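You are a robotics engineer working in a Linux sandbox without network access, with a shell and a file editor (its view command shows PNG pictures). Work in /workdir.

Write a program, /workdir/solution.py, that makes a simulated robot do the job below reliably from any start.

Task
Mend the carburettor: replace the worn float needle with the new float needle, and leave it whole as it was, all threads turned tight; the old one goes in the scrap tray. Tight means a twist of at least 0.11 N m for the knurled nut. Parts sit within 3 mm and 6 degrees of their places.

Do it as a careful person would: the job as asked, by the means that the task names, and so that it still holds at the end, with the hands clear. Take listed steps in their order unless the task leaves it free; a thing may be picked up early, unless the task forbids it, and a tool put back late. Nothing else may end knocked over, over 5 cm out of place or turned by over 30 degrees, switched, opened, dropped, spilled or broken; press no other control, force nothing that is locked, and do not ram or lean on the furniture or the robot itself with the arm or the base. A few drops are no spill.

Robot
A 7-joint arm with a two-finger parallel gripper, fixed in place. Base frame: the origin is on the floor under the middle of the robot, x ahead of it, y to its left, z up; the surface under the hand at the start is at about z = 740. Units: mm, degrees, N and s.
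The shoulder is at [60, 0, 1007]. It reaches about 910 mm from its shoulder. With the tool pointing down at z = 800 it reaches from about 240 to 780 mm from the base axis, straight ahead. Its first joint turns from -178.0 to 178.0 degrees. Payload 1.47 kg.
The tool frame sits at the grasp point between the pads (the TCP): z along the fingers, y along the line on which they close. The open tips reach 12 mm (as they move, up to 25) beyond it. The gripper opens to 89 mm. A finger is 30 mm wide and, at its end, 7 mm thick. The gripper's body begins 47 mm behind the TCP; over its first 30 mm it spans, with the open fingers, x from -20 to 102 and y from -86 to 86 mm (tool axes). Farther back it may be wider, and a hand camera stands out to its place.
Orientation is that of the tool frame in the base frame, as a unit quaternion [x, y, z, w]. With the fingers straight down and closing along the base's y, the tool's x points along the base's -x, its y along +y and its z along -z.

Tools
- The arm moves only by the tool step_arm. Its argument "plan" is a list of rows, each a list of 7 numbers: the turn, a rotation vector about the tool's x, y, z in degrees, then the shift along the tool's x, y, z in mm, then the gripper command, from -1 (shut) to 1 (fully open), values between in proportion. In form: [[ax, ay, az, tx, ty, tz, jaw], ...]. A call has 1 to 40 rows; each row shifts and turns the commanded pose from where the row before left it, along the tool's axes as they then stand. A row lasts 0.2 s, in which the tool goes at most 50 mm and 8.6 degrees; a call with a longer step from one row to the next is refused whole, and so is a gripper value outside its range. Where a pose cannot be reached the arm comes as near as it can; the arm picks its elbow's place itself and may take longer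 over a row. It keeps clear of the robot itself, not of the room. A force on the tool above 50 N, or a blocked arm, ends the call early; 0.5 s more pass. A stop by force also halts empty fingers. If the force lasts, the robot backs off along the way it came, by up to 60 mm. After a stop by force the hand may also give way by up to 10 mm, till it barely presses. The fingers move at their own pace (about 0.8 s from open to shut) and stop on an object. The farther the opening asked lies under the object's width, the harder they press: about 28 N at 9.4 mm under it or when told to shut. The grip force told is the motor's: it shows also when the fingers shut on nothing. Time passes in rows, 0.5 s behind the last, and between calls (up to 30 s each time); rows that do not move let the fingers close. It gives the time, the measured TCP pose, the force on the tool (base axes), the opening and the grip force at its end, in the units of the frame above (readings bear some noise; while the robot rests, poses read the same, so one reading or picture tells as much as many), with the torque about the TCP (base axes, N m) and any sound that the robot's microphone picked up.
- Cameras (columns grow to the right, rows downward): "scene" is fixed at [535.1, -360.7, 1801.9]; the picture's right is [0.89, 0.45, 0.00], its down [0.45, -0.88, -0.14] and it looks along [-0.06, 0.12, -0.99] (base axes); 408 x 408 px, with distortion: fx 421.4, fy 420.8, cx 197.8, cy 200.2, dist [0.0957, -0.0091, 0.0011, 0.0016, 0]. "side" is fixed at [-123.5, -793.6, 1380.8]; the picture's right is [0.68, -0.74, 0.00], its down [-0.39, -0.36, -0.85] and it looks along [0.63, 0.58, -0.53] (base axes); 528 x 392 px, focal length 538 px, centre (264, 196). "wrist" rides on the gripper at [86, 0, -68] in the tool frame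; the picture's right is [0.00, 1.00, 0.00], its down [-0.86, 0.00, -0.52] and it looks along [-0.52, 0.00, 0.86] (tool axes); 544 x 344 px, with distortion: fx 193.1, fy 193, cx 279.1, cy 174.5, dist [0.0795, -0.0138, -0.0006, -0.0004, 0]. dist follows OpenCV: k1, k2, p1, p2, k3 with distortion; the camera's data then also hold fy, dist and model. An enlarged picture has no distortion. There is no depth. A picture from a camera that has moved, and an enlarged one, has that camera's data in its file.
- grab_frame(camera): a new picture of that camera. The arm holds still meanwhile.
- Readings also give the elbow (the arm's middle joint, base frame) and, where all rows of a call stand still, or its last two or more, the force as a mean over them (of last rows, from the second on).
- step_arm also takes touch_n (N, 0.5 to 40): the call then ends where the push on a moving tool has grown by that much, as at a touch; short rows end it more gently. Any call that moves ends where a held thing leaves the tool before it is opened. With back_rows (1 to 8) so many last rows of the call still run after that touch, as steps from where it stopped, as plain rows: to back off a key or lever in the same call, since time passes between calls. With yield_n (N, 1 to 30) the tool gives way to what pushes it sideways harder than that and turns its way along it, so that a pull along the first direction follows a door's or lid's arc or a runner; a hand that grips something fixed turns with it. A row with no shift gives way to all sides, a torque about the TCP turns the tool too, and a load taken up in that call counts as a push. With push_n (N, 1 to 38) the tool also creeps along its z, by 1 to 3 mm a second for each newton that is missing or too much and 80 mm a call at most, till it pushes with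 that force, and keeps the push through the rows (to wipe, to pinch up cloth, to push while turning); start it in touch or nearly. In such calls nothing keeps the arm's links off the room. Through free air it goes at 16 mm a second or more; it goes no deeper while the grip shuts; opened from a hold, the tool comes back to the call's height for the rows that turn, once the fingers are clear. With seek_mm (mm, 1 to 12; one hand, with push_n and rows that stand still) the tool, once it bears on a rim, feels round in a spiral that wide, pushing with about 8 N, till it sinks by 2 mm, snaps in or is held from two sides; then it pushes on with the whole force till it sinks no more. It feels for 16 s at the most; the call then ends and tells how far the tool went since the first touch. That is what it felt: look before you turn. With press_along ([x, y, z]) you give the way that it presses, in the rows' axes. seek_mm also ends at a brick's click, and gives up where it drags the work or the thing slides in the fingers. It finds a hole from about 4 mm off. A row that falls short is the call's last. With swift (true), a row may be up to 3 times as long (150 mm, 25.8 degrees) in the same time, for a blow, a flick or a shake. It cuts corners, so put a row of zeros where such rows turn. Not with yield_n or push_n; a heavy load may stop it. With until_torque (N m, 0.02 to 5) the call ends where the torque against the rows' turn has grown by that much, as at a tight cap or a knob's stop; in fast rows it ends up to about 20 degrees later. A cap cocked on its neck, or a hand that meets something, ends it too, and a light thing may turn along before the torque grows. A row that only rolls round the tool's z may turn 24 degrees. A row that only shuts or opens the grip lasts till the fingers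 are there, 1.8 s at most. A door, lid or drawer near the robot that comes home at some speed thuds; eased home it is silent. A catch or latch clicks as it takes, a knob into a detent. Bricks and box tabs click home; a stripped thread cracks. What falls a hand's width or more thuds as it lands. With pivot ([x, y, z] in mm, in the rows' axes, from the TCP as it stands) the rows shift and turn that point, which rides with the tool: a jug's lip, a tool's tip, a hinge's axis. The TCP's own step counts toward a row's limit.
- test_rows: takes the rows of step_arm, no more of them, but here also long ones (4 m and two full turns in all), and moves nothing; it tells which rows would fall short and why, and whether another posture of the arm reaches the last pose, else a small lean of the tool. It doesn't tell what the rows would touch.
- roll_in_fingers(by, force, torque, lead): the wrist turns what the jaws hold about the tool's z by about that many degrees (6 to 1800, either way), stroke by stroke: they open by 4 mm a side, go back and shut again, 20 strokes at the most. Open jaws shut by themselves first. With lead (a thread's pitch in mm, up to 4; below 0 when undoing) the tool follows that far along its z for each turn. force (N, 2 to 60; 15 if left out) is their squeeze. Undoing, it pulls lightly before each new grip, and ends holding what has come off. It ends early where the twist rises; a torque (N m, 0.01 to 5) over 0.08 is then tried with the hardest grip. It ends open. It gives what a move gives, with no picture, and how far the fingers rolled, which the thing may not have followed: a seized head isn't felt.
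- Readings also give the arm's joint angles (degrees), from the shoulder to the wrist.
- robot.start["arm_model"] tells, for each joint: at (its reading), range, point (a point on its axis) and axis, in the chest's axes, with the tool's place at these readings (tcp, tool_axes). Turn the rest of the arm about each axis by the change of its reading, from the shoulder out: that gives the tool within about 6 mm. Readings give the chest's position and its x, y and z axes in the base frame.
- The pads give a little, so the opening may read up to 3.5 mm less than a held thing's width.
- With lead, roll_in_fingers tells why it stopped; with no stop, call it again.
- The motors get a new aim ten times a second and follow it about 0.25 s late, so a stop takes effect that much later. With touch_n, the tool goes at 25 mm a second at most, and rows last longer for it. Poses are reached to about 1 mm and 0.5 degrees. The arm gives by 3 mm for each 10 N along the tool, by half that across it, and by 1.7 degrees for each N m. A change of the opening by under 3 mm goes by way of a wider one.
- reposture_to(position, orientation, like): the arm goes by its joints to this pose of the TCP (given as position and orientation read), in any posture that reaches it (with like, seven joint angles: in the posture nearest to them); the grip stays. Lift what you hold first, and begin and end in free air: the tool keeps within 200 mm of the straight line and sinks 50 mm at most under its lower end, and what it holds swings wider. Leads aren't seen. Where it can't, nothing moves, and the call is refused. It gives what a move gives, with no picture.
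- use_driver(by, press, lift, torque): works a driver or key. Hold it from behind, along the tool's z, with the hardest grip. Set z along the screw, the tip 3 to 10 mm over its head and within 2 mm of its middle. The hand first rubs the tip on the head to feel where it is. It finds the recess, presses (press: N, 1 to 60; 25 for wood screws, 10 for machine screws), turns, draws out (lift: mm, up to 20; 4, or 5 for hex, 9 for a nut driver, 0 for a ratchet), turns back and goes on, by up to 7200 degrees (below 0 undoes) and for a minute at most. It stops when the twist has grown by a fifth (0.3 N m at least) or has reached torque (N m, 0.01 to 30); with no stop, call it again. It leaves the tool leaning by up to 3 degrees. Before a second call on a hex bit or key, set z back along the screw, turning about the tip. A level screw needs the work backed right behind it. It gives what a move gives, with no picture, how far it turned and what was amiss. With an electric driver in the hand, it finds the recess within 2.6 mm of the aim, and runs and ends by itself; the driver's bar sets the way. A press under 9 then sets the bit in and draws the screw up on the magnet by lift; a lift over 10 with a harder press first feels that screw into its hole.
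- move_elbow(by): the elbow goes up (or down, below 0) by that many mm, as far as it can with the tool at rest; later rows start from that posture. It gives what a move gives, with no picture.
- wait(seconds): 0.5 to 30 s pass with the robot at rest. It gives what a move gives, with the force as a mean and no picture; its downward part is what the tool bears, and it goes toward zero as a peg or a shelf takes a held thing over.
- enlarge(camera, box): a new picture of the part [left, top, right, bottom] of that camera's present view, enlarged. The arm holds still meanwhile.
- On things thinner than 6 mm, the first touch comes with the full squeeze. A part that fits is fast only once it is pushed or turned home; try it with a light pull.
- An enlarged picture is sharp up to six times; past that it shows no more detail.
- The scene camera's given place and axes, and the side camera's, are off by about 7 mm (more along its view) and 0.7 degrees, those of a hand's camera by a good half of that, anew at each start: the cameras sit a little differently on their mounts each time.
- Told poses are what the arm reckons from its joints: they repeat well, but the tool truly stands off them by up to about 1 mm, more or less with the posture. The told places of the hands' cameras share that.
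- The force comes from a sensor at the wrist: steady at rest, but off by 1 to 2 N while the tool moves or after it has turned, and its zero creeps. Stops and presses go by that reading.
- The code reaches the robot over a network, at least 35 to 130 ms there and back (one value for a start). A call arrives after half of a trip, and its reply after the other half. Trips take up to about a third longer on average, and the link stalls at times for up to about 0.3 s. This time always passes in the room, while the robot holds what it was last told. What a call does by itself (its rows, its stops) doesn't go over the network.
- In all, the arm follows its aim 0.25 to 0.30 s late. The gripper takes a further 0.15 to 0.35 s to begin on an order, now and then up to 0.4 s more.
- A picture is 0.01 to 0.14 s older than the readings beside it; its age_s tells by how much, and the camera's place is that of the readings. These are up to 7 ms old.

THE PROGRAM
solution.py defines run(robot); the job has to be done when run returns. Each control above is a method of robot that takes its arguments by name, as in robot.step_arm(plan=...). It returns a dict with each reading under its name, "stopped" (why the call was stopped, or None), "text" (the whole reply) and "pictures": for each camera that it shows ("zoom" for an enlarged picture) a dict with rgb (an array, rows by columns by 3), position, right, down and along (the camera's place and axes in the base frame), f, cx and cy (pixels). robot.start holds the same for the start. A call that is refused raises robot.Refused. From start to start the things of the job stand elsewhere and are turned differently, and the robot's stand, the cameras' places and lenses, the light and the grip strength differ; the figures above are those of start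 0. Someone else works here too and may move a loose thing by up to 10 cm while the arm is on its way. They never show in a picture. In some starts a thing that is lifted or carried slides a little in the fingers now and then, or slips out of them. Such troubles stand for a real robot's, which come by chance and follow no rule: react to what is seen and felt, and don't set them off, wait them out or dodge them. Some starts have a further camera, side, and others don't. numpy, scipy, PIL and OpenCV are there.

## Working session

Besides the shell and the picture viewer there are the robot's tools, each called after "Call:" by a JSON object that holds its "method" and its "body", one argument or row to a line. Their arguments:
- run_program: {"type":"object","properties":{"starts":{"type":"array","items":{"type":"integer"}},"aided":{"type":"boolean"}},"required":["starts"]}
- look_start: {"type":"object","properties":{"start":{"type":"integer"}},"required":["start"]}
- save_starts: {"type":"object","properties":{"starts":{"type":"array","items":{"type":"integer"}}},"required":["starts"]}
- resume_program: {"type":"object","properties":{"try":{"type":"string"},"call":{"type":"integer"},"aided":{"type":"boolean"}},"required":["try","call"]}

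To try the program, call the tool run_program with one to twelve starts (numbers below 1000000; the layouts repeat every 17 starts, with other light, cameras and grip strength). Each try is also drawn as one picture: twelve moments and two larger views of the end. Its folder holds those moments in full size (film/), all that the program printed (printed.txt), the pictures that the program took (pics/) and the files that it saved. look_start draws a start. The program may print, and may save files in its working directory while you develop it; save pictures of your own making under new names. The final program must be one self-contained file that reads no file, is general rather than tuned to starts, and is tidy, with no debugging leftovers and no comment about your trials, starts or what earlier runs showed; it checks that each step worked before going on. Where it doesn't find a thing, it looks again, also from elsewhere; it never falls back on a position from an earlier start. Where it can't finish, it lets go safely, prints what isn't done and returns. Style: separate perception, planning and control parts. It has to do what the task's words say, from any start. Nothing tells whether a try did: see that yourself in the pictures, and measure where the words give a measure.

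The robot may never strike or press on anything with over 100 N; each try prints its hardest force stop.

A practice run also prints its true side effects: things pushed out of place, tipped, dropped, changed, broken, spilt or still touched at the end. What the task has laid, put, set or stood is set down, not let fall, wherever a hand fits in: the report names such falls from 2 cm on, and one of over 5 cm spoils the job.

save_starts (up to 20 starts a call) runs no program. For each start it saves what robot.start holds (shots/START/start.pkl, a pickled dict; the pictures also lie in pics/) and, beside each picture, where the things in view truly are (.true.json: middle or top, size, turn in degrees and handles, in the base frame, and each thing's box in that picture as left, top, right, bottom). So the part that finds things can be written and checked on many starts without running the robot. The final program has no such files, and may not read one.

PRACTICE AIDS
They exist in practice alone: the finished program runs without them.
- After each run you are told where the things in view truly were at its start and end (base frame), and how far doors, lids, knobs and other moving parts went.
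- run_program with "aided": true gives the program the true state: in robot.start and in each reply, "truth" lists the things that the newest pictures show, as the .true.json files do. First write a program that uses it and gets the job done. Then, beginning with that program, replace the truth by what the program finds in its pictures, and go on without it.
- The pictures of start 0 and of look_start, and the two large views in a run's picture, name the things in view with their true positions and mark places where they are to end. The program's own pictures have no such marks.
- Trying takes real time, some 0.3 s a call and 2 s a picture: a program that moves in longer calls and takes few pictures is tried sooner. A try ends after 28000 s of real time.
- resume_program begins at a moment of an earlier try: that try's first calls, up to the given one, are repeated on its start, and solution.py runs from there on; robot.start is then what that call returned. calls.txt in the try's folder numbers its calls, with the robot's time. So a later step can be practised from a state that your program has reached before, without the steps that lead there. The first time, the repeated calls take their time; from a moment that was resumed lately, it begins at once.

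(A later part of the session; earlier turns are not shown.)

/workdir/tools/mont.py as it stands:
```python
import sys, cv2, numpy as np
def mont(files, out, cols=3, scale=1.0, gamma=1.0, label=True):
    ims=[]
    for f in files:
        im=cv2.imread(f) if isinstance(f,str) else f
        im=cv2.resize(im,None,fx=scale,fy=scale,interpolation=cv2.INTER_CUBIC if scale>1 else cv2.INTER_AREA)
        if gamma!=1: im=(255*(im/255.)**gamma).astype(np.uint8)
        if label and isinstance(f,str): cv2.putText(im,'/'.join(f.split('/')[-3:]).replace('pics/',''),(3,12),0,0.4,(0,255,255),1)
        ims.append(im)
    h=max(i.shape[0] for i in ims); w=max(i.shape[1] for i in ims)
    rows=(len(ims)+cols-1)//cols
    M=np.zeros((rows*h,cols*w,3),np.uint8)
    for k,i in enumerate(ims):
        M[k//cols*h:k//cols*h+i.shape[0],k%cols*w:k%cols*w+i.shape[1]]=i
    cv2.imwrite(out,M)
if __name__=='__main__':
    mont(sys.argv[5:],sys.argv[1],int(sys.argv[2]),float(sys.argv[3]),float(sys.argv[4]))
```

Call:
{"method": "run_program", "body": {
  "starts": [210,211,212,213,214,215,216,217,218,219,220,221]
}}

```text
start 210: the program ran to its end; ended at 639 s after 323 calls; force stops 0; side effects: none; picture: runs/040_start210/film.png
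truly, at the start (base frame, mm): new float needle middle [437.0, 229.0, 750.0], turned -99.0 degrees; float chamber middle [488.0, 297.0, 829.0], turned -45.0 degrees; knurled nut middle [488.0, 297.0, 854.0], turned -45.0 degrees; carb scrap top [608.0, 134.0, 744.0], turned -45.0 degrees; needle block middle [403.0, 453.0, 750.0], turned -45.0 degrees
truly, at the end (base frame, mm): new float needle middle [499.0, 286.0, 822.0], turned -34.0 degrees; float chamber middle [488.0, 297.0, 829.0], turned -45.0 degrees; knurled nut middle [488.0, 297.0, 854.0], turned -79.0 degrees; worn float needle middle [608.0, 134.0, 754.0], turned -75.0 degrees; carb scrap top [608.0, 134.0, 744.0], turned -45.0 degrees; needle block middle [403.0, 453.0, 750.0], turned -45.0 degrees; scrap tray middle [608.0, 134.0, 752.0], turned -45.0 degrees; carburettor leaflet middle [822.0, 152.0, 873.0], turned -45.0 degrees
[323 t639] END cpu 41 j3max 40 j7max 134

start 211: the program ran to its end; ended at 698 s after 348 calls; force stops 0; side effects: none; picture: runs/040_start211/film.png
truly, at the start (base frame, mm): new float needle middle [499.0, 173.0, 750.0], turned -126.0 degrees; float chamber middle [453.0, 262.0, 829.0], turned -45.0 degrees; knurled nut middle [453.0, 262.0, 854.0], turned -45.0 degrees; carb scrap top [516.0, 362.0, 744.0], turned -138.0 degrees; needle block middle [368.0, 417.0, 750.0], turned -45.0 degrees; scrap tray middle [516.0, 362.0, 752.0], turned -138.0 degrees
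truly, at the end (base frame, mm): float chamber middle [453.0, 262.0, 829.0], turned -45.0 degrees; knurled nut middle [453.0, 262.0, 854.0], turned -29.0 degrees; worn float needle middle [516.0, 363.0, 754.0], turned 12.0 degrees; carb scrap top [516.0, 362.0, 744.0], turned -138.0 degrees; scrap tray middle [516.0, 362.0, 752.0], turned -138.0 degrees; needle block middle [368.0, 417.0, 750.0], turned -45.0 degrees; carburettor leaflet middle [729.0, 145.0, 873.0], turned -46.0 degrees
[348 t698] END cpu 42 j3max 35 j7max 145

start 212: the program ran to its end; ended at 676 s after 347 calls; force stops 0; side effects: none; picture: runs/040_start212/film.png
truly, at the start (base frame, mm): new float needle middle [403.0, 307.0, 750.0], turned -21.0 degrees; float chamber middle [488.0, 297.0, 829.0], turned -45.0 degrees; knurled nut middle [488.0, 297.0, 854.0], turned -45.0 degrees; carb scrap top [552.0, 380.0, 744.0], turned -149.0 degrees; carburettor leaflet middle [710.0, 112.0, 873.0], turned -63.0 degrees
truly, at the end (base frame, mm): new float needle middle [499.0, 286.0, 822.0], turned 90.0 degrees; float chamber middle [488.0, 297.0, 829.0], turned -45.0 degrees; knurled nut middle [488.0, 297.0, 854.0], turned -28.0 degrees; worn float needle middle [554.0, 378.0, 754.0], turned 31.0 degrees; carb scrap top [552.0, 380.0, 744.0], turned -149.0 degrees; scrap tray middle [552.0, 380.0, 752.0], turned -149.0 degrees; needle block middle [403.0, 453.0, 750.0], turned -45.0 degrees; carburettor leaflet middle [710.0, 112.0, 873.0], turned -63.0 degrees
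[347 t676] END cpu 41 j3max 54 j7max 157

start 213: the program ran to its end; ended at 647 s after 341 calls; force stops 0; side effects: none; picture: runs/040_start213/film.png
truly, at the start (base frame, mm): float chamber middle [405.0, -235.0, 829.0], turned -90.0 degrees; knurled nut middle [405.0, -235.0, 854.0], turned -90.0 degrees; carb scrap top [375.0, -435.0, 744.0], turned -90.0 degrees; needle block middle [455.0, -65.0, 750.0], turned -90.0 degrees
truly, at the end (base frame, mm): float chamber middle [405.0, -235.0, 829.0], turned -90.0 degrees; knurled nut middle [405.0, -235.0, 854.0], turned 40.0 degrees; worn float needle middle [376.0, -435.0, 754.0], turned -120.0 degrees; carb scrap top [375.0, -435.0, 744.0], turned -90.0 degrees; needle block middle [455.0, -65.0, 750.0], turned -90.0 degrees; scrap tray middle [375.0, -435.0, 752.0], turned -90.0 degrees; carburettor leaflet middle [549.0, -580.0, 873.0], turned -90.0 degrees
[341 t647] END cpu 40 j3max 72 j7max 152

start 214: the program ran to its end; ended at 781 s after 425 calls; force stops 3, the hardest at 60 N; side effects: none; picture: runs/040_start214/film.png
truly, at the start (base frame, mm): new float needle middle [100.0, 562.0, 743.0], turned -105.0 degrees; float chamber middle [185.0, 505.0, 829.0], turned 0.0 degrees; knurled nut middle [185.0, 505.0, 854.0], turned 0.0 degrees; carb scrap top [385.0, 475.0, 744.0], turned 0.0 degrees; needle block middle [15.0, 555.0, 750.0], turned 0.0 degrees
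truly, at the end (base frame, mm): twin float middle [-85.0, 433.0, 752.0], turned 0.0 degrees; float chamber middle [168.0, 526.0, 826.0], turned -93.0 degrees; knurled nut middle [170.0, 610.0, 747.0], turned -16.0 degrees; worn float needle middle [387.0, 473.0, 754.0], turned 0.0 degrees; carb scrap top [385.0, 475.0, 744.0], turned 0.0 degrees; scrap tray middle [385.0, 475.0, 752.0], turned 0.0 degrees; carburettor leaflet middle [530.0, 648.0, 873.0], turned 0.0 degrees; needle block middle [15.0, 555.0, 750.0], turned 0.0 degrees
[264 t518] step_arm STOPPED: stopped in row 1: the held thing left the tool; the commanded pose is now the measured one
Trying again: the arm stopped: stopped in row 1: the held thing left the tool; the commanded pose is now the measured one.
[269 t525] step_arm STOPPED: stopped in row 7: the force on the tool passed its limit at 53 N (the readings are from after the stop); the commanded pose is now the measured one
Trying again: the arm stopped: stopped in row 7: the force on the tool passed its limit at 53 N (the readings are from after the stop); the commanded pose is now the measured one.
[274 t531] step_arm STOPPED: stopped in row 3: the force on the tool passed its limit at 60 N (the readings are from after the stop); the commanded pose is now the measured one
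Trying again: the arm stopped: stopped in row 3: the force on the tool passed its limit at 60 N (the readings are from after the stop); the commanded pose is now the measured one.
[279 t536] step_arm STOPPED: stopped in row 3: the force on the tool passed its limit at 55 N (the readings are from after the stop); the commanded pose is now the measured one
Trying again: the arm stopped: stopped in row 3: the force on the tool passed its limit at 55 N (the readings are from after the stop); the commanded pose is now the measured one.
[284 t544] step_arm STOPPED: stopped in row 8: the held thing left the tool; the commanded pose is now the measured one
Trying again: the arm stopped: stopped in row 8: the held thing left the tool; the commanded pose is now the measured one.
[291 t556] step_arm STOPPED: stopped in row 3: the held thing left the tool; the commanded pose is now the measured one
Trying again: the arm stopped: stopped in row 3: the held thing left the tool; the commanded pose is now the measured one.
Stopped: the chamber is nowhere to be seen. Not done: put the new needle in; put the float back; put the chamber back; screw the nut tight.
[425 t781] END cpu 87 j3max 109 j7max 165

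start 215: the program ran to its end; ended at 634 s after 345 calls; force stops 0; side effects: none; picture: runs/040_start215/film.png
truly, at the start (base frame, mm): new float needle middle [430.0, -86.0, 750.0], turned -33.0 degrees; float chamber middle [455.0, -235.0, 829.0], turned -90.0 degrees; knurled nut middle [455.0, -235.0, 854.0], turned -90.0 degrees; carb scrap top [425.0, -435.0, 744.0], turned -90.0 degrees; scrap tray middle [425.0, -435.0, 752.0], turned -90.0 degrees
truly, at the end (base frame, mm): float chamber middle [455.0, -235.0, 829.0], turned -90.0 degrees; knurled nut middle [455.0, -235.0, 854.0], turned -150.0 degrees; worn float needle middle [427.0, -435.0, 754.0], turned -120.0 degrees; carb scrap top [425.0, -435.0, 744.0], turned -90.0 degrees; needle block middle [505.0, -65.0, 750.0], turned -90.0 degrees; scrap tray middle [425.0, -435.0, 752.0], turned -90.0 degrees; carburettor leaflet middle [594.0, -567.0, 873.0], turned -89.0 degrees
[345 t634] END cpu 41 j3max 88 j7max 126

start 216: the program ran to its end; ended at 783 s after 396 calls; force stops 0; side effects: none; picture: runs/040_start216/film.png
truly, at the start (base frame, mm): float chamber middle [156.0, -488.0, 829.0], turned -135.0 degrees; knurled nut middle [156.0, -488.0, 854.0], turned -135.0 degrees; carb scrap top [-7.0, -608.0, 744.0], turned -135.0 degrees; needle block middle [311.0, -403.0, 750.0], turned -135.0 degrees; scrap tray middle [-7.0, -608.0, 752.0], turned -135.0 degrees
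truly, at the end (base frame, mm): float chamber middle [156.0, -488.0, 829.0], turned -135.0 degrees; knurled nut middle [156.0, -488.0, 854.0], turned 132.0 degrees; worn float needle middle [-8.0, -608.0, 754.0], turned -165.0 degrees; carb scrap top [-7.0, -608.0, 744.0], turned -135.0 degrees; needle block middle [311.0, -403.0, 750.0], turned -135.0 degrees; scrap tray middle [-7.0, -608.0, 752.0], turned -135.0 degrees; carburettor leaflet middle [-3.0, -826.0, 873.0], turned -135.0 degrees
[107 t198] step_arm STOPPED: stopped in row 9: the held thing left the tool; the commanded pose is now the measured one
Trying again: the arm stopped: stopped in row 9: the held thing left the tool; the commanded pose is now the measured one.
[281 t551] step_arm STOPPED: stopped in row 7: the held thing left the tool; the commanded pose is now the measured one
Trying again: the arm stopped: stopped in row 7: the held thing left the tool; the commanded pose is now the measured one.
[396 t783] END cpu 50 j3max 67 j7max 154

start 217: the program ran to its end; ended at 1167 s after 624 calls; force stops 0; side effects: none; picture: runs/040_start217/film.png
truly, at the start (base frame, mm): new float needle middle [487.0, 275.0, 743.0], turned 146.0 degrees; float chamber middle [453.0, 332.0, 829.0], turned -45.0 degrees; knurled nut middle [453.0, 332.0, 854.0], turned -45.0 degrees; carb scrap top [573.0, 170.0, 744.0], turned -45.0 degrees; scrap tray middle [573.0, 170.0, 752.0], turned -45.0 degrees
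truly, at the end (base frame, mm): new float needle middle [487.0, 275.0, 743.0], turned 146.0 degrees; float chamber middle [453.0, 332.0, 829.0], turned -45.0 degrees; knurled nut middle [453.0, 332.0, 854.0], turned -45.0 degrees; carb scrap top [573.0, 170.0, 744.0], turned -45.0 degrees; needle block middle [368.0, 488.0, 750.0], turned -45.0 degrees; scrap tray middle [573.0, 170.0, 752.0], turned -45.0 degrees
Trying again: the fingers have not closed on the new needle.
Trying again: the fingers have not closed on the new needle.
Trying again: the fingers have not closed on the new needle.
Trying again: the fingers have not closed on the new needle.
Trying again: the fingers have not closed on the new needle.
Trying again: the fingers have not closed on the new needle.
Trying again: the fingers have not closed on the new needle.
Trying again: the fingers have not closed on the new needle.
Trying again: the fingers have not closed on the new needle.
Trying again: the fingers have not closed on the new needle.
Trying again: the fingers have not closed on the new needle.
Trying again: the fingers have not closed on the new needle.
Stopped: too many tries went wrong. Not done: stand the new needle ready; undo the nut; lift the chamber off; take the float out; put the worn needle in the scrap tray; put the new needle in; put the float back; put the chamber back; screw the nut tight.
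[624 t1167] END cpu 184 j3max 74 j7max 152

start 218: the program ran to its end; ended at 687 s after 354 calls; force stops 0; side effects: none; picture: runs/040_start218/film.png
truly, at the start (base frame, mm): new float needle middle [348.0, 369.0, 743.0], turned -141.0 degrees; float chamber middle [417.0, 297.0, 829.0], turned -45.0 degrees; knurled nut middle [417.0, 297.0, 854.0], turned -45.0 degrees; carb scrap top [537.0, 134.0, 744.0], turned -45.0 degrees; scrap tray middle [537.0, 134.0, 752.0], turned -45.0 degrees; carburettor leaflet middle [753.0, 152.0, 873.0], turned -46.0 degrees
truly, at the end (base frame, mm): float chamber middle [417.0, 297.0, 829.0], turned -45.0 degrees; knurled nut middle [417.0, 297.0, 854.0], turned -88.0 degrees; worn float needle middle [536.0, 134.0, 754.0], turned -75.0 degrees; carb scrap top [537.0, 134.0, 744.0], turned -45.0 degrees; needle block middle [332.0, 453.0, 750.0], turned -45.0 degrees; scrap tray middle [537.0, 134.0, 752.0], turned -45.0 degrees; carburettor leaflet middle [753.0, 152.0, 873.0], turned -46.0 degrees
[354 t687] END cpu 44 j3max 51 j7max 153

start 219: the program ran to its end; ended at 637 s after 334 calls; force stops 0; side effects: none; picture: runs/040_start219/film.png
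truly, at the start (base frame, mm): new float needle middle [334.0, -54.0, 750.0], turned -119.0 degrees; float chamber middle [405.0, -185.0, 829.0], turned -90.0 degrees; knurled nut middle [405.0, -185.0, 854.0], turned -90.0 degrees; carb scrap top [375.0, -385.0, 744.0], turned -90.0 degrees; scrap tray middle [375.0, -385.0, 752.0], turned -90.0 degrees; carburettor leaflet middle [543.0, -500.0, 873.0], turned -92.0 degrees
truly, at the end (base frame, mm): float chamber middle [405.0, -185.0, 829.0], turned -90.0 degrees; knurled nut middle [405.0, -185.0, 854.0], turned -147.0 degrees; worn float needle middle [375.0, -384.0, 754.0], turned -121.0 degrees; carb scrap top [375.0, -385.0, 744.0], turned -90.0 degrees; needle block middle [455.0, -15.0, 750.0], turned -90.0 degrees; scrap tray middle [375.0, -385.0, 752.0], turned -90.0 degrees; carburettor leaflet middle [543.0, -500.0, 873.0], turned -92.0 degrees
[334 t637] END cpu 40 j3max 59 j7max 151

start 220: the program ran to its end; ended at 663 s after 343 calls; force stops 0; side effects: none; picture: runs/040_start220/film.png
truly, at the start (base frame, mm): new float needle middle [415.0, 378.0, 750.0], turned -26.0 degrees; float chamber middle [559.0, 297.0, 829.0], turned -45.0 degrees; knurled nut middle [559.0, 297.0, 854.0], turned -45.0 degrees; carb scrap top [642.0, 371.0, 744.0], turned 53.0 degrees
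truly, at the end (base frame, mm): float chamber middle [559.0, 298.0, 829.0], turned -45.0 degrees; knurled nut middle [559.0, 297.0, 854.0], turned 52.0 degrees; worn float needle middle [643.0, 370.0, 754.0], turned -6.0 degrees; carb scrap top [642.0, 371.0, 744.0], turned 53.0 degrees; scrap tray middle [642.0, 371.0, 752.0], turned 53.0 degrees; needle block middle [474.0, 453.0, 750.0], turned -45.0 degrees; carburettor leaflet middle [877.0, 142.0, 873.0], turned -50.0 degrees
Trying again: the new needle has slid in the fingers.
[343 t663] END cpu 41 j3max 36 j7max 137

start 221: the program ran to its end; ended at 665 s after 355 calls; force stops 0; side effects: none; picture: runs/040_start221/film.png
truly, at the start (base frame, mm): float chamber middle [455.0, -135.0, 829.0], turned -90.0 degrees; knurled nut middle [455.0, -135.0, 854.0], turned -90.0 degrees; carb scrap top [550.0, -158.0, 744.0], turned -91.0 degrees; needle block middle [505.0, 35.0, 750.0], turned -90.0 degrees
truly, at the end (base frame, mm): float chamber middle [455.0, -134.0, 829.0], turned -90.0 degrees; knurled nut middle [455.0, -135.0, 854.0], turned 160.0 degrees; worn float needle middle [551.0, -142.0, 754.0], turned -121.0 degrees; carb scrap top [550.0, -158.0, 744.0], turned -91.0 degrees; scrap tray middle [550.0, -158.0, 752.0], turned -91.0 degrees; needle block middle [505.0, 35.0, 750.0], turned -90.0 degrees; carburettor leaflet middle [585.0, -465.0, 873.0], turned -93.0 degrees
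[274 t504] step_arm STOPPED: stopped in row 2: the held thing left the tool; the commanded pose is now the measured one
Trying again: the arm stopped: stopped in row 2: the held thing left the tool; the commanded pose is now the measured one.
[355 t665] END cpu 41 j3max 58 j7max 142
```

```bash
cd /workdir; ls runs/040_start214 | head -30; ls runs/040_start214 | wc -l; cat tools/hook.py tools/hook2.py | head -120; sed -n 1,400p runs/040_start214/said.txt | cut -c1-220 | tail -90
```

```text
calls.txt
d000_note_furniture.pkl
d001_sharpen_carburettor.pkl
d002_calibrate.pkl
d003_calibrate.pkl
d004_calibrate.pkl
d005_note_furniture.pkl
d006_sharpen_carburettor.pkl
d007_note_loose_furniture.pkl
d008_sharpen_scraptray.pkl
d009_sharpen_needleblock.pkl
d010_spot_newneedle.pkl
d011_spot_newneedle.pkl
d012_spot_newneedle.pkl
d013_spot_newneedle.pkl
d014_spot_newneedle.pkl
d015_spot_newneedle.pkl
d016_spot_newneedle.pkl
d017_spot_newneedle.pkl
d018_measure_carburettor.pkl
d019_measure_carburettor.pkl
d020_measure_carburettor.pkl
d021_inspect_newneedle.pkl
d022_inspect_newneedle.pkl
d023_inspect_nut.pkl
d024_inspect_nut.pkl
d025_check_hold_nut.pkl
d026_inspect_nut.pkl
d027_inspect_nut.pkl
d028_inspect_chamber.pkl
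159


# ---------------- dev hook
import pickle as _pk, time as _time, sys as _sys, traceback as _tb
np.set_printoptions(precision=1,suppress=True,linewidth=200)
TRUTH={}; TAG=[None]; _N=[0]; JOB=[None]; VERB=[1]
class _Spy:
    def __init__(s,r): s._r=r; s.start=r.start; s.Refused=r.Refused; s.n=0; s.jm=0; s._t(r.start); s.last=r.start; s.log=open('log.txt','w')
    def _t(s,r):
        for t in r.get('truth',[]): TRUTH[t['name']]=dict(t,at=s.n)
    def __getattr__(s,name):
        f=getattr(s._r,name)
        def call(**kw):
            r=f(**kw); s.n+=1; s._t(r)
            fr=_sys._getframe(1); st=[]
            while fr and len(st)<4: st.append(fr.f_code.co_name); fr=fr.f_back
            if 'position' in r:
                s.last=r; s.jm=np.maximum(s.jm,np.abs(r['joint angles'])[[2,6]]); R=Rotation.from_quat(r['orientation']).as_matrix()
                s.log.write('%d t%.0f %s %s n%d %s p%s a%s F%s T%s op%.1f g%.0f j%s %s\n'%(s.n,r['time_s'],name,'<'.join(st),len(kw.get('plan',[])),{k:v for k,v in kw.items() if k not in('plan','position','orientation','like')},np.array(r['position']),np.array(hand_angles(rigid(R))),np.array(r['wrist_force']),np.round(r['wrist_torque'],2).tolist(),r['opening'],r['gripper_force'],np.array(r['joint angles'])[[2,6]],(r.get('stopped') or '').replace('the force on the tool changed by as much as was asked; the commanded pose now lies on the row\'s line, as far along as the tool got','TOUCH'))); s.log.flush()
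            if r.get('stopped') and 'as was asked' not in str(r['stopped']) and 'torque' not in str(r['stopped']): say('%s STOPPED: %s'%(name,r['stopped']))
            if 'sound' in r.get('text','').lower() or r.get('sound'): say('SOUND',r.get('sound') or r['text'][-200:])
            return r
        return call
_SAID=[]
def say(*a):
    m='[%d t%.0f] '%(SPY[0].n,SPY[0].last.get('time_s',0))+' '.join(map(str,a)); open('said.txt','a').write(m+'\n')
    if any(k in m for k in('END','Traceback','File ','SOUND','STOPPED')): print(m[:700])
    SPY[0].log.write('   # '+' '.join(map(str,a))+'\n')
def _save(v,cam):
    d=dict(v.__dict__); d['truth']={k:t for k,t in TRUTH.items()}; d['cam']=cam; d['call']=SPY[0].n
    if JOB[0]: d['poses']={k.name:p for k,p in JOB[0].room.poses.items()}; d['floor']=JOB[0].room.floor
    fr=_sys._getframe(2); tag=fr.f_code.co_name
    while tag in('look','look_twice','<listcomp>','<genexpr>'): fr=fr.f_back; tag=fr.f_code.co_name
    th=fr.f_locals.get('thing'); tag+='_'+th.name.replace(' ','') if th else ''
    name='d%03d_%s'%(_N[0],TAG[0] or tag); _N[0]+=1
    _pk.dump(d,open(name+'.pkl','wb')); v.name=name
    return v
SPY=[None]
_p,_c=Eyes.picture,Eyes.close_up
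Eyes.picture=lambda s,camera='wrist':_save(_p(s,camera),camera)
Eyes.close_up=lambda s,point,radius,camera='wrist':_save(_c(s,point,radius,camera),camera)
def spy(robot):
    SPY[0]=_Spy(robot); return SPY[0]
def true_pose(name):
    t=TRUTH[name]; return upright((*t['centre'][:2],t['foot_top_z'][0]),t['yaw'])
_TN={'nut':'knurled nut','chamber':'float chamber','float':'twin float','new needle':'new float needle','worn needle':'worn float needle','scrap tray':'scrap tray','needle block':'needle block','leaflet':'carburettor leaflet'}
def rel(p):
    r=JOB[0].room; C=r.poses.get(CARB,np.eye(4)); q=inverse(C)@p
    return '%s y%.0f up%.2f'%(q[:3,3],yaw_of(q),q[2,2])
def terr(thing,pose):
    t=TRUTH.get(_TN.get(thing.name))
    if not t or pose is None or t['at']<SPY[0].n-1 or 'centre' not in t: return ''
    return 'err %s'%(carry(pose,thing.middle)-t['centre'])
def _wrap(owner,name,post):
    f=getattr(owner,name) if not isinstance(owner,dict) else owner[name]
    def g(*a,**k):
        t0=_time.process_time()
        try: r=f(*a,**k)
        except Trouble as e:
            if not getattr(e,'said',0): say('RAISE in',name,repr(e)); e.said=1
            raise
        m=post(r,*a,**k)
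        if m: say(name,m)
        return r
    if isinstance(owner,dict): owner[name]=g
    else: setattr(owner,name,g)
_G=globals(); _last=[None]
def _fo(r,*a,**k): _last[0]=r
_wrap(_G,'fit_outline',_fo)
_wrap(Eyes,'calibrate',lambda r,s:'%.2f %s'%(_last[0].support,place_of(s.mount)))
_wrap(Scout,'feel_floor',lambda r,s:'%.2f'%s.room.floor)
_wrap(Scout,'measure_carburettor',lambda r,s:'%.2f %s z%.1f'%(_last[0].support,terr(CHAMBER,s.room.poses[CHAMBER]),s.room.poses[CARB][2,3]))
_wrap(Scout,'spot',lambda r,s,t,c:t.name+' '+' | '.join('%.2f %s'%(m.score,rel(m.pose)) for m in r))
_rc=recognise
def recognise(v,t,*a,**k):
    fits=sorted(_rc(v,t,*a,**k),key=lambda f:-f.support); r=likeliest(fits); tr=TRUTH.get(_TN.get(t.name),{})
    say('recognise %s %.2f %s %s true tilt %s next %s %s'%(t.name,r.support,rel(r.pose) if fits else '',terr(t,r.pose),tr.get('tilt'),'%.2f/%.0f'%(fits[1].support,fits[1].pose[2,2]) if len(fits)>1 else '-',v[0].name[:4])); return fits
_wrap(_G,'confirm',lambda r,v,t,*a,**k:'%s %.2f %s %s %s'%(t.name,_last[0].support,rel(_last[0].pose),terr(t,_last[0].pose),v[0].name[:4]))
_wrap(_G,'askew',lambda r,v,t,*a,**k:'%s %.2f %s %s %s'%(t.name,r.support,rel(r.pose),terr(t,r.pose),v[0].name[:4]))
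_wrap(Pilot,'try_travel',lambda r,*a,**k:None if r else 'NO WAY')
def _ha(p): q=inverse(JOB[0].room.poses[CARB])@p; return 'yaw %.0f tilt %.0f'%hand_angles(q)
_wrap(Handler,'take',lambda r,s,t,src,g:'%s %s op %.1f'%(t.name,_ha(src@g.frame),s.arm.opening))
_wrap(_G,'slide_in_hand',lambda r,v,t,p:'%s %.2f shift %s %s %s'%(t.name,_last[0].support,r,terr(t,_last[0].pose),v.name[:4]))
_wrap(Handler,'lower',lambda r,s,goal:'%s %s %s short %.1f'%(s.thing.name,rel(goal),_ha(goal@s.grip.frame),r))
_wrap(_G,'tip_astray',lambda r,v,p:'%.2f %s %s'%(r,terr(NEW_NEEDLE,p),v.name[:4]))
_wrap(Handler,'shove',lambda r,s,t,m:'SHOVE %s %s'%(_ha(m.start),m.way))
_wrap(Handler,'recover',lambda r,s:'done')
_wrap(Scout,'note_loose_furniture',lambda r,s:' '.join('%s %s'%(t.name,rel(s.room.poses[t])[:-7]) for t in r))
for _n in ('undo','do_up','start_thread'): _wrap(Wrench,_n,lambda r,s:'done range %.0f'%(s.high-s.low))
_wrap(Pilot,'travel',lambda *a:None)
_run=run
def run(robot):
    robot=spy(robot); _i=Job.__init__
    def init(s,r): _i(s,r); JOB[0]=s
    Job.__init__=init
    t0=_time.process_time()
    try: _run(robot)
    except Exception: say(_tb.format_exc()[-900:])
    say('END cpu %.0f j3max %.0f j7max %.0f'%(_time.process_time()-t0,*SPY[0].jm))
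_st=Arm.settle
def _settle(s):
    e=inverse(s.aim)@s.pose; SPY[0].log.write('   # aim error %s %s\n'%(place_of(s.pose)-place_of(s.aim),Rotation.from_matrix(e[:3,:3]).as_rotvec(degrees=True))); _st(s)
Arm.settle=_settle
[11 t18] calibrate 0.72 [ 80.2  -3.3 -63.1]
[16 t18] note_loose_furniture scrap tray [198.1 -30.    0. ] y-1 needle block [-169.5   50.2    0. ] y180
[26 t27] spot new needle 0.50 [-79.7  54.2   0. ] y0 up1.00
[30 t42] feel_floor 740.21
[36 t54] measure_carburettor 0.59  z740.9
[40 t64] recognise new needle 0.64 [-76.2  54.4   3. ] y165 up0.00  true tilt None next 0.33/0 d021
[44 t72] confirm nut 0.65 [ -0.    0.2 107.3] y0 up1.00  d023
[106 t192] undo done range 180
[108 t196] slide_in_hand nut 0.75 shift [ 0.4  0.  -0.2]  d025
[110 t200] lower nut [-15.  105.   -0.7] y151 up1.00 yaw 151 tilt 0 short 0.5
[116 t208] recognise nut 0.68 [-15.7 104.7  -0.3] y-6 up1.00  true tilt None next 0.51/-1 d026
[120 t216] confirm chamber 0.58 [ 0.1  1.2 72. ] y0 up1.00  d028
[125 t228] take chamber yaw -180 tilt 0 op 58.0
[127 t232] slide_in_hand chamber 0.48 shift [ 0.2 -0.   1. ]  d030
[129 t236] lower chamber [-165.   -75.    -0.7] y1 up1.00 yaw -179 tilt 0 short 0.6
[135 t245] recognise chamber 0.62 [-164.   -75.1   -0.5] y1 up1.00  true tilt None next 0.50/-1 d031
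[139 t254] confirm float 0.52 [-0.  -0.2 72.2] y1 up1.00  d033
[144 t265] take float yaw 0 tilt 0 op 45.2
[146 t269] slide_in_hand float 0.64 shift [-1.  -0.   1.2]  d035
[148 t273] lower float [-270.   -75.    -0.7] y1 up1.00 yaw 1 tilt 0 short 5.3
[154 t281] recognise float 0.61 [-271.3  -74.7   -0.5] y1 up1.00  true tilt None next 0.41/-1 d036
[158 t292] note_loose_furniture scrap tray [201.9 -30.4  -0.7] y0 needle block [-166.    47.2   -0.7] y-180
[162 t301] confirm worn needle 0.80 [16.1  0.2 72.8] y0 up1.00  d041
[168 t313] take worn needle yaw 0 tilt 0 op 6.7
[171 t321] lower worn needle [201.9 -30.4   3.3] y0 up1.00 yaw 0 tilt 0 short 0.5
[177 t330] note_loose_furniture scrap tray [202.2 -29.3  -0.7] y-0 needle block [-165.4   48.4   -0.7] y0
[182 t340] recognise worn needle 0.66 [202.3 -30.9   3.4] y-1 up1.00  true tilt None next 0.35/0 d046
[186 t351] recognise new needle 0.67 [-76.5  54.3   2.9] y165 up0.00  true tilt None next 0.35/0 d048
[192 t366] take new needle yaw 165 tilt 0 op 6.7
[195 t374] lower new needle [-249.9   -8.6    2.8] y121 up0.00 yaw 121 tilt 0 short 0.4
[201 t383] recognise new needle 0.65 [-249.2   -8.2    3. ] y121 up0.00  true tilt None next 0.42/0 d050
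[205 t390] recognise chamber 0.63 [-164.2  -75.5   -0.5] y1 up1.00  true tilt None next 0.51/-1 d052
[210 t403] take chamber yaw -179 tilt 0 op 58.0
[212 t406] slide_in_hand chamber 0.47 shift [ 0.1 -0.   0.2]  d054
[215 t414] lower chamber [ 0.  0. 72.] y0 up1.00 yaw -180 tilt 0 short -0.9
[221 t423] confirm chamber 0.57 [ 0.7  1.2 71.9] y0 up1.00  d055
[225 t431] recognise new needle 0.58 [-249.1   -7.6    2.9] y121 up0.00  true tilt None next 0.42/0 d057
[231 t446] take new needle yaw 121 tilt 0 op 6.7
[234 t457] lower new needle [-24.   -0.  105.1] y0 up1.00 yaw 0 tilt 90 short -0.6
[240 t468] confirm new needle 0.47 [-22.9  -0.4 105.7] y0 up1.00  d059
[245 t480] take new needle yaw 90 tilt 0 op 6.7
[248 t487] lower new needle [-150.   -30.    -0.7] y61 up1.00 yaw 61 tilt 0 short 1.2
[254 t496] recognise new needle 0.59 [-148.9  -30.6   -0.6] y-1 up1.00  true tilt None next 0.18/0 d061
[258 t504] confirm chamber 0.60 [ 0.9  1.1 71.7] y-0 up1.00  d063
[263 t517] take chamber yaw 0 tilt 0 op 46.1
[264 t518] step_arm STOPPED: stopped in row 1: the held thing left the tool; the commanded pose is now the measured one
[264 t518] RAISE in try_travel Mishap('the arm stopped: stopped in row 1: the held thing left the tool; the commanded pose is now the measured one')
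[266 t520] recover done
[269 t525] step_arm STOPPED: stopped in row 7: the force on the tool passed its limit at 53 N (the readings are from after the stop); the commanded pose is now the measured one
[269 t525] RAISE in try_travel Mishap('the arm stopped: stopped in row 7: the force on the tool passed its limit at 53 N (the readings are from after the stop); the commanded pose is now the measured one')
[271 t527] recover done
[274 t531] step_arm STOPPED: stopped in row 3: the force on the tool passed its limit at 60 N (the readings are from after the stop); the commanded pose is now the measured one
[274 t531] RAISE in try_travel Mishap('the arm stopped: stopped in row 3: the force on the tool passed its limit at 60 N (the readings are from after the stop); the commanded pose is now the measured one')
[276 t533] recover done
[279 t536] step_arm STOPPED: stopped in row 3: the force on the tool passed its limit at 55 N (the readings are from after the stop); the commanded pose is now the measured one
[279 t536] RAISE in try_travel Mishap('the arm stopped: stopped in row 3: the force on the tool passed its limit at 55 N (the readings are from after the stop); the commanded pose is now the measured one')
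[281 t539] recover done
[284 t544] step_arm STOPPED: stopped in row 8: the held thing left the tool; the commanded pose is now the measured one
[284 t544] RAISE in try_travel Mishap('the arm stopped: stopped in row 8: the held thing left the tool; the commanded pose is now the measured one')
[286 t547] recover done
[290 t554] recognise chamber 0.33 [-41.3  77.8  28.3] y0 up0.00  true tilt None next 0.33/0 d069
[291 t556] step_arm STOPPED: stopped in row 3: the held thing left the tool; the commanded pose is now the measured one
[291 t556] RAISE in try_travel Mishap('the arm stopped: stopped in row 3: the held thing left the tool; the commanded pose is now the measured one')
[293 t559] recover done
[297 t564] note_loose_furniture scrap tray [198.8 -29.2  -0.7] y0 needle block [-168.8   48.4   -0.7] y0
[307 t569] spot chamber 0.37 [147.3  68.   34.3] y-179 up0.00 | 0.31 [-20.1  46.3  -0.7] y31 up1.00 | 0.24 [ 269.5 -189.6   34.3] y61 up0.00
[311 t581] recognise chamber 0.30 [51.   2.6 34.3] y75 up0.00  true tilt None next 0.30/0 d082
[315 t590] recognise chamber 0.27 [ 31.7 -47.1  -0.7] y61 up1.00  true tilt None next 0.25/0 d084
[319 t599] confirm chamber 0.22 [ 0.1 -0.  71.9] y0 up1.00  d086
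[319 t599] askew chamber 0.37 [-12.2  10.2  67.4] y162 up1.00  d086
[323 t606] askew chamber 0.40 [-12.   13.7  67.5] y163 up1.00  d088
[327 t615] recognise chamber 0.00   true tilt None next - d090
[331 t626] recognise chamber 0.00   true tilt None next - d092
[336 t633] note_loose_furniture scrap tray [201.2 -29.8  -0.7] y0 needle block [-167.8   48.2   -0.7] y-180
[346 t638] spot chamber 0.29 [-31.6  52.   -0.7] y151 up1.00 | 0.27 [370.2  60.9  28.3] y1 up0.00 | 0.27 [ 59.  -19.2  34.3] y121 up0.00
[351 t645] note_loose_furniture scrap tray [186.9 -29.4  -0.7] y0 needle block [-168.9   47.7   -0.7] y0
[361 t650] spot chamber 0.58 [106.3 161.   34.3] y-179 up0.00 | 0.50 [84.3 63.4 34.3] y1 up0.00 | 0.37 [-476.4 -190.4   34.3] y91 up0.00
[365 t659] recognise chamber 0.21 [131.  111.2  28.3] y-11 up0.00  true tilt None next 0.20/0 d116
[370 t676] recognise chamber 0.23 [48.1 -5.2 34.3] y61 up0.00  true tilt None next 0.22/1 d118
[378 t692] recognise chamber 0.20 [-413.4 -198.6   34.3] y65 up0.00  true tilt None next 0.19/0 d120
[381 t700] note_loose_furniture needle block [-169.3   48.    -0.7] y-180
[391 t704] spot chamber 0.38 [-17.4  54.7  34.3] y-89 up0.00 | 0.38 [106.8  87.   34.3] y1 up0.00 | 0.22 [105.9 188.5  34.3] y1 up0.00
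[397 t716] recognise chamber 0.25 [-32.   20.3  34.3] y83 up0.00  true tilt None next 0.25/0 d132
[401 t723] recognise chamber 0.22 [134.6 150.1  -0.7] y129 up1.00  true tilt None next 0.22/0 d134
[405 t729] note_loose_furniture scrap tray [198.8 -30.8  -0.7] y-0 needle block [-168.5   47.5   -0.7] y0
[415 t734] spot chamber 0.47 [334.7  46.2  34.3] y-59 up0.00 | 0.42 [152.5  59.1  34.3] y-89 up0.00 | 0.28 [22.6 -5.3 34.3] y-59 up0.00
[420 t767] recognise chamber 0.27 [269.5  41.6  -0.7] y168 up1.00  true tilt None next 0.21/-1 d147
[424 t779] recognise chamber 0.19 [149.2 119.6  34.3] y-142 up0.00  true tilt None next 0.18/0 d149
[425 t781] END cpu 87 j3max 109 j7max 165
```

View /workdir/runs/040_start214/film.png

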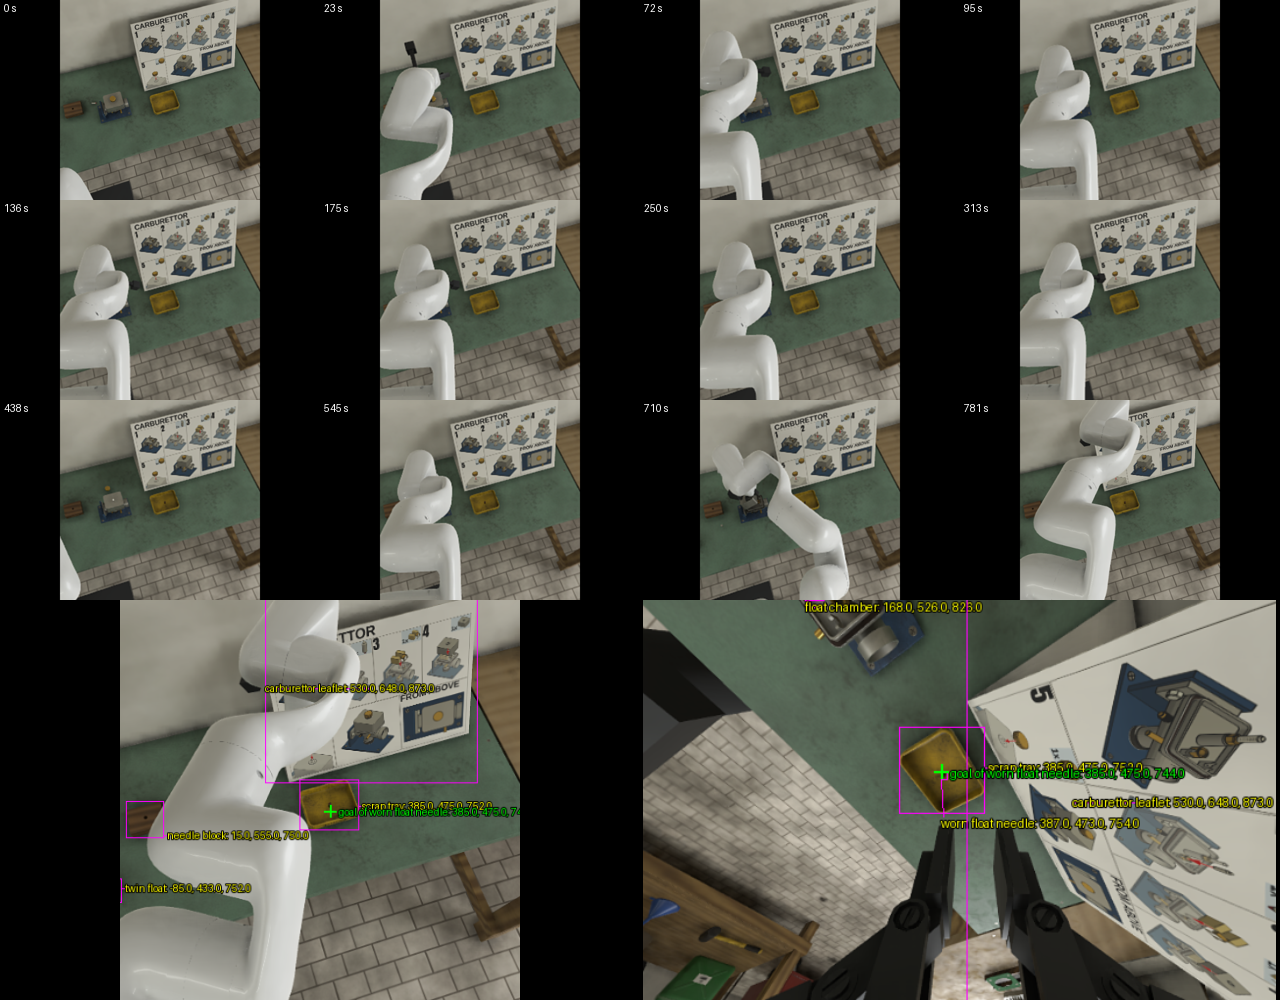

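```bash
cd /workdir; grep -n -A60 '^258 ' runs/040_start214/log.txt | grep -v 'aim error' | cut -c1-260; cat src/50_control.py
```

```text
# ======================================================================================================
# Control
# ======================================================================================================

class Arm:
    """Moves the tool through poses of the base frame and keeps the last readings."""

    def __init__(self, robot):
        self.robot = robot
        self.jaw = 1.0
        self.read(robot.start)
        self.aim = self.pose

    def read(self, reply):
        self.reply = reply
        self.pose = rigid(Rotation.from_quat(reply["orientation"]).as_matrix(), reply["position"])
        self.opening = reply["opening"]
        self.joints = np.array(reply["joint angles"])
        self.grip_force = reply["gripper_force"]

    @property
    def yaw(self):
        return hand_angles(self.pose)[0]

    def follow(self, poses, stride=40.0, swing=8.0, **stops):
        """Goes through the poses; tells why it stopped on the way, or None."""
        path = [self.aim]
        for pose in poses:
            last = path[-1]
            count = int(np.ceil(max(distance(last, pose) / stride, angle_between(last, pose) / swing, 1)))
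            path += [between(last, pose, done / count) for done in range(1, count + 1)]
        steps = [inverse(one) @ other for one, other in zip(path, path[1:])]
        rows = [[*Rotation.from_matrix(step[:3, :3]).as_rotvec(degrees=True).tolist(), *step[:3, 3].tolist(), self.jaw]
                for step in steps]
        for first in range(0, len(rows), 40):
            self.read(self.robot.step_arm(plan=rows[first:first + 40], **stops))
            if self.reply["stopped"]:
                self.aim = self.pose
                return self.reply["stopped"]
        self.aim = path[-1]
        return None

    def go(self, *poses, **options):
        """Goes through the poses, where nothing is expected to be in the way."""
        reason = self.follow(poses, **options)
        if reason:
            raise Mishap(f"the arm stopped: {reason}")

    def settle(self):
        """In free air: keeps the reckoned aim from drifting away from the readings."""
        astray = distance(self.aim, self.pose) > 2 or angle_between(self.aim, self.pose) > 1.5
        self.aim = between(self.aim, self.pose, 1.0 if astray else 0.1)

    def feel(self, goal, force=3.0, stride=1.5):
        """Creeps to the goal; tells whether it touched something before it got there."""
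        start = self.aim
        reason = self.follow([goal], stride, touch_n=force)
        if reason and "as much as was asked" not in reason:
            raise Mishap(f"the arm stopped: {reason}")
        if reason:
            line = place_of(goal) - place_of(start)
            self.aim = between(start, goal, (place_of(self.pose) - place_of(start)) @ line / (line @ line + 1e-9))
        return bool(reason)

    def set_opening(self, opening):
        self.jaw = float(np.clip(2 * opening / FULL_OPENING - 1, -1, 1))
        self.read(self.robot.step_arm(plan=[[0, 0, 0, 0, 0, 0, self.jaw]]))

    def reposture(self, pose, joints):
        self.read(self.robot.reposture_to(position=pose[:3, 3].tolist(), like=joints.tolist(),
                                          orientation=Rotation.from_matrix(pose[:3, :3]).as_quat().tolist()))
        self.aim = self.pose

    def raise_elbow(self):
        """The elbow drifts to the side on the way; this brings it back over the line from shoulder to wrist."""
        for _ in range(2):
            if 30 < abs(self.joints[2]) < 90:
                self.read(self.robot.move_elbow(by=200))


class Pilot:
    """Takes the hand from place to place, clear of the things in the room."""

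    def __init__(self, arm, room):
        self.arm, self.room = arm, room

    def set_opening(self, opening):
        """Moves the empty fingers, after rising as far as they need for it."""
        pose, sweep = self.arm.aim, np.linspace(self.arm.opening, opening, 6)
        while min(self.room.clearance(pose, gap) for gap in sweep) < 4 and pose[2, 3] < BENCH + 200:
            pose = shift(z=10) @ pose
        if pose is not self.arm.aim:
            self.arm.go(pose)
        self.arm.set_opening(opening)

    def travel(self, goals, load=None):
        if not self.try_travel(goals, load):
            raise Mishap("there is no clear way for the hand")

    def try_travel(self, goals, load=None):
        """Goes to the first of the goals to which there is a clear way; tells whether there was one."""
        for goal in islice(goals, 6):
            corners = route(self.room, self.arm.aim, goal, self.arm.opening, load)
            if corners:
                legs = [glide(self.room.kinematics, start, end, 30.0, 7.5)[1:] + [end, end]
                        for start, end in zip(corners, corners[1:])
                        if distance(start, end) + angle_between(start, end) > 0.1]
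                self.arm.go(*chain(*legs), goal)
                self.arm.raise_elbow()
                self.arm.settle()
                return True
        return False
```

```bash
cd /workdir; cat tools/pk.py; python3 tools/pk.py /tmp/a.png 3 1 runs/040_start214/d063* runs/040_start214/d069* runs/040_start214/d070* runs/040_start214/d086* runs/040_start214/d088* runs/040_start214/d090*; ls runs/040_start214 | sed -n 62,76p
```

```text
import glob,pickle,sys,cv2,numpy as np
sys.path.insert(0,'/workdir/tools')
from mont import mont
exec(''.join(open(f).read() for f in sorted(glob.glob('/workdir/src/*.py'))))
np.set_printoptions(precision=2,suppress=True,linewidth=200)
def load(f):
    d=pickle.load(open(f,'rb')); v=View(dict(right=[1,0,0],down=[0,1,0],along=[0,0,1],position=[0,0,0],rgb=d['rgb'],f=1,cx=0,cy=0)); v.__dict__.update(d); v.name=f; return v
def bgr(v,g=0.8,label=True):
    im=(255*(v.rgb[...,::-1]/255.)**g).astype(np.uint8)
    if label: cv2.putText(im,v.name.replace('/workdir/','').replace('runs/','').replace('.pkl',''),(3,12),0,0.45,(0,255,255),1)
    return im
def tpose(t): return upright((*t['centre'][:2],t['foot_top_z'][0]),t['yaw'])
def draw(v,solids,pose,im=None,col=(0,0,255),k=1):
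    if im is None: im=cv2.resize(bgr(v),None,fx=k,fy=k,interpolation=cv2.INTER_CUBIC)
    r=rim_of(v,solids,pose,4)
    for p in r.pixels: cv2.circle(im,tuple(np.rint(((p+.5)*k-.5)*8).astype(int)),int(2*k+2),col,-1,cv2.LINE_AA,3)
    return im
def views(s,tag): return [load(f) for f in sorted(glob.glob(f'/workdir/v/s{s}/d*_{tag}.pkl'))]
def truth(s): return load(sorted(glob.glob(f'/workdir/v/s{s}/d*.pkl'))[-1]).truth
def carb_of(s):
    c=truth(s)['float chamber']; return upright((*c['centre'][:2],740),c['yaw'])
if __name__=='__main__':
    mont([bgr(load(f)) for f in sys.argv[4:]],sys.argv[1],int(sys.argv[2]),float(sys.argv[3]))
d060_inspect_newneedle.pkl
d061_inspect_newneedle.pkl
d062_inspect_newneedle.pkl
d063_inspect_chamber.pkl
d064_inspect_chamber.pkl
d065_inspect_chamber.pkl
d066_inspect_chamber.pkl
d067_inspect_chamber.pkl
d068_inspect_chamber.pkl
d069_inspect_chamber.pkl
d070_inspect_chamber.pkl
d071_note_loose_furniture.pkl
d072_sharpen_scraptray.pkl
d073_sharpen_needleblock.pkl
d074_spot_chamber.pkl
```

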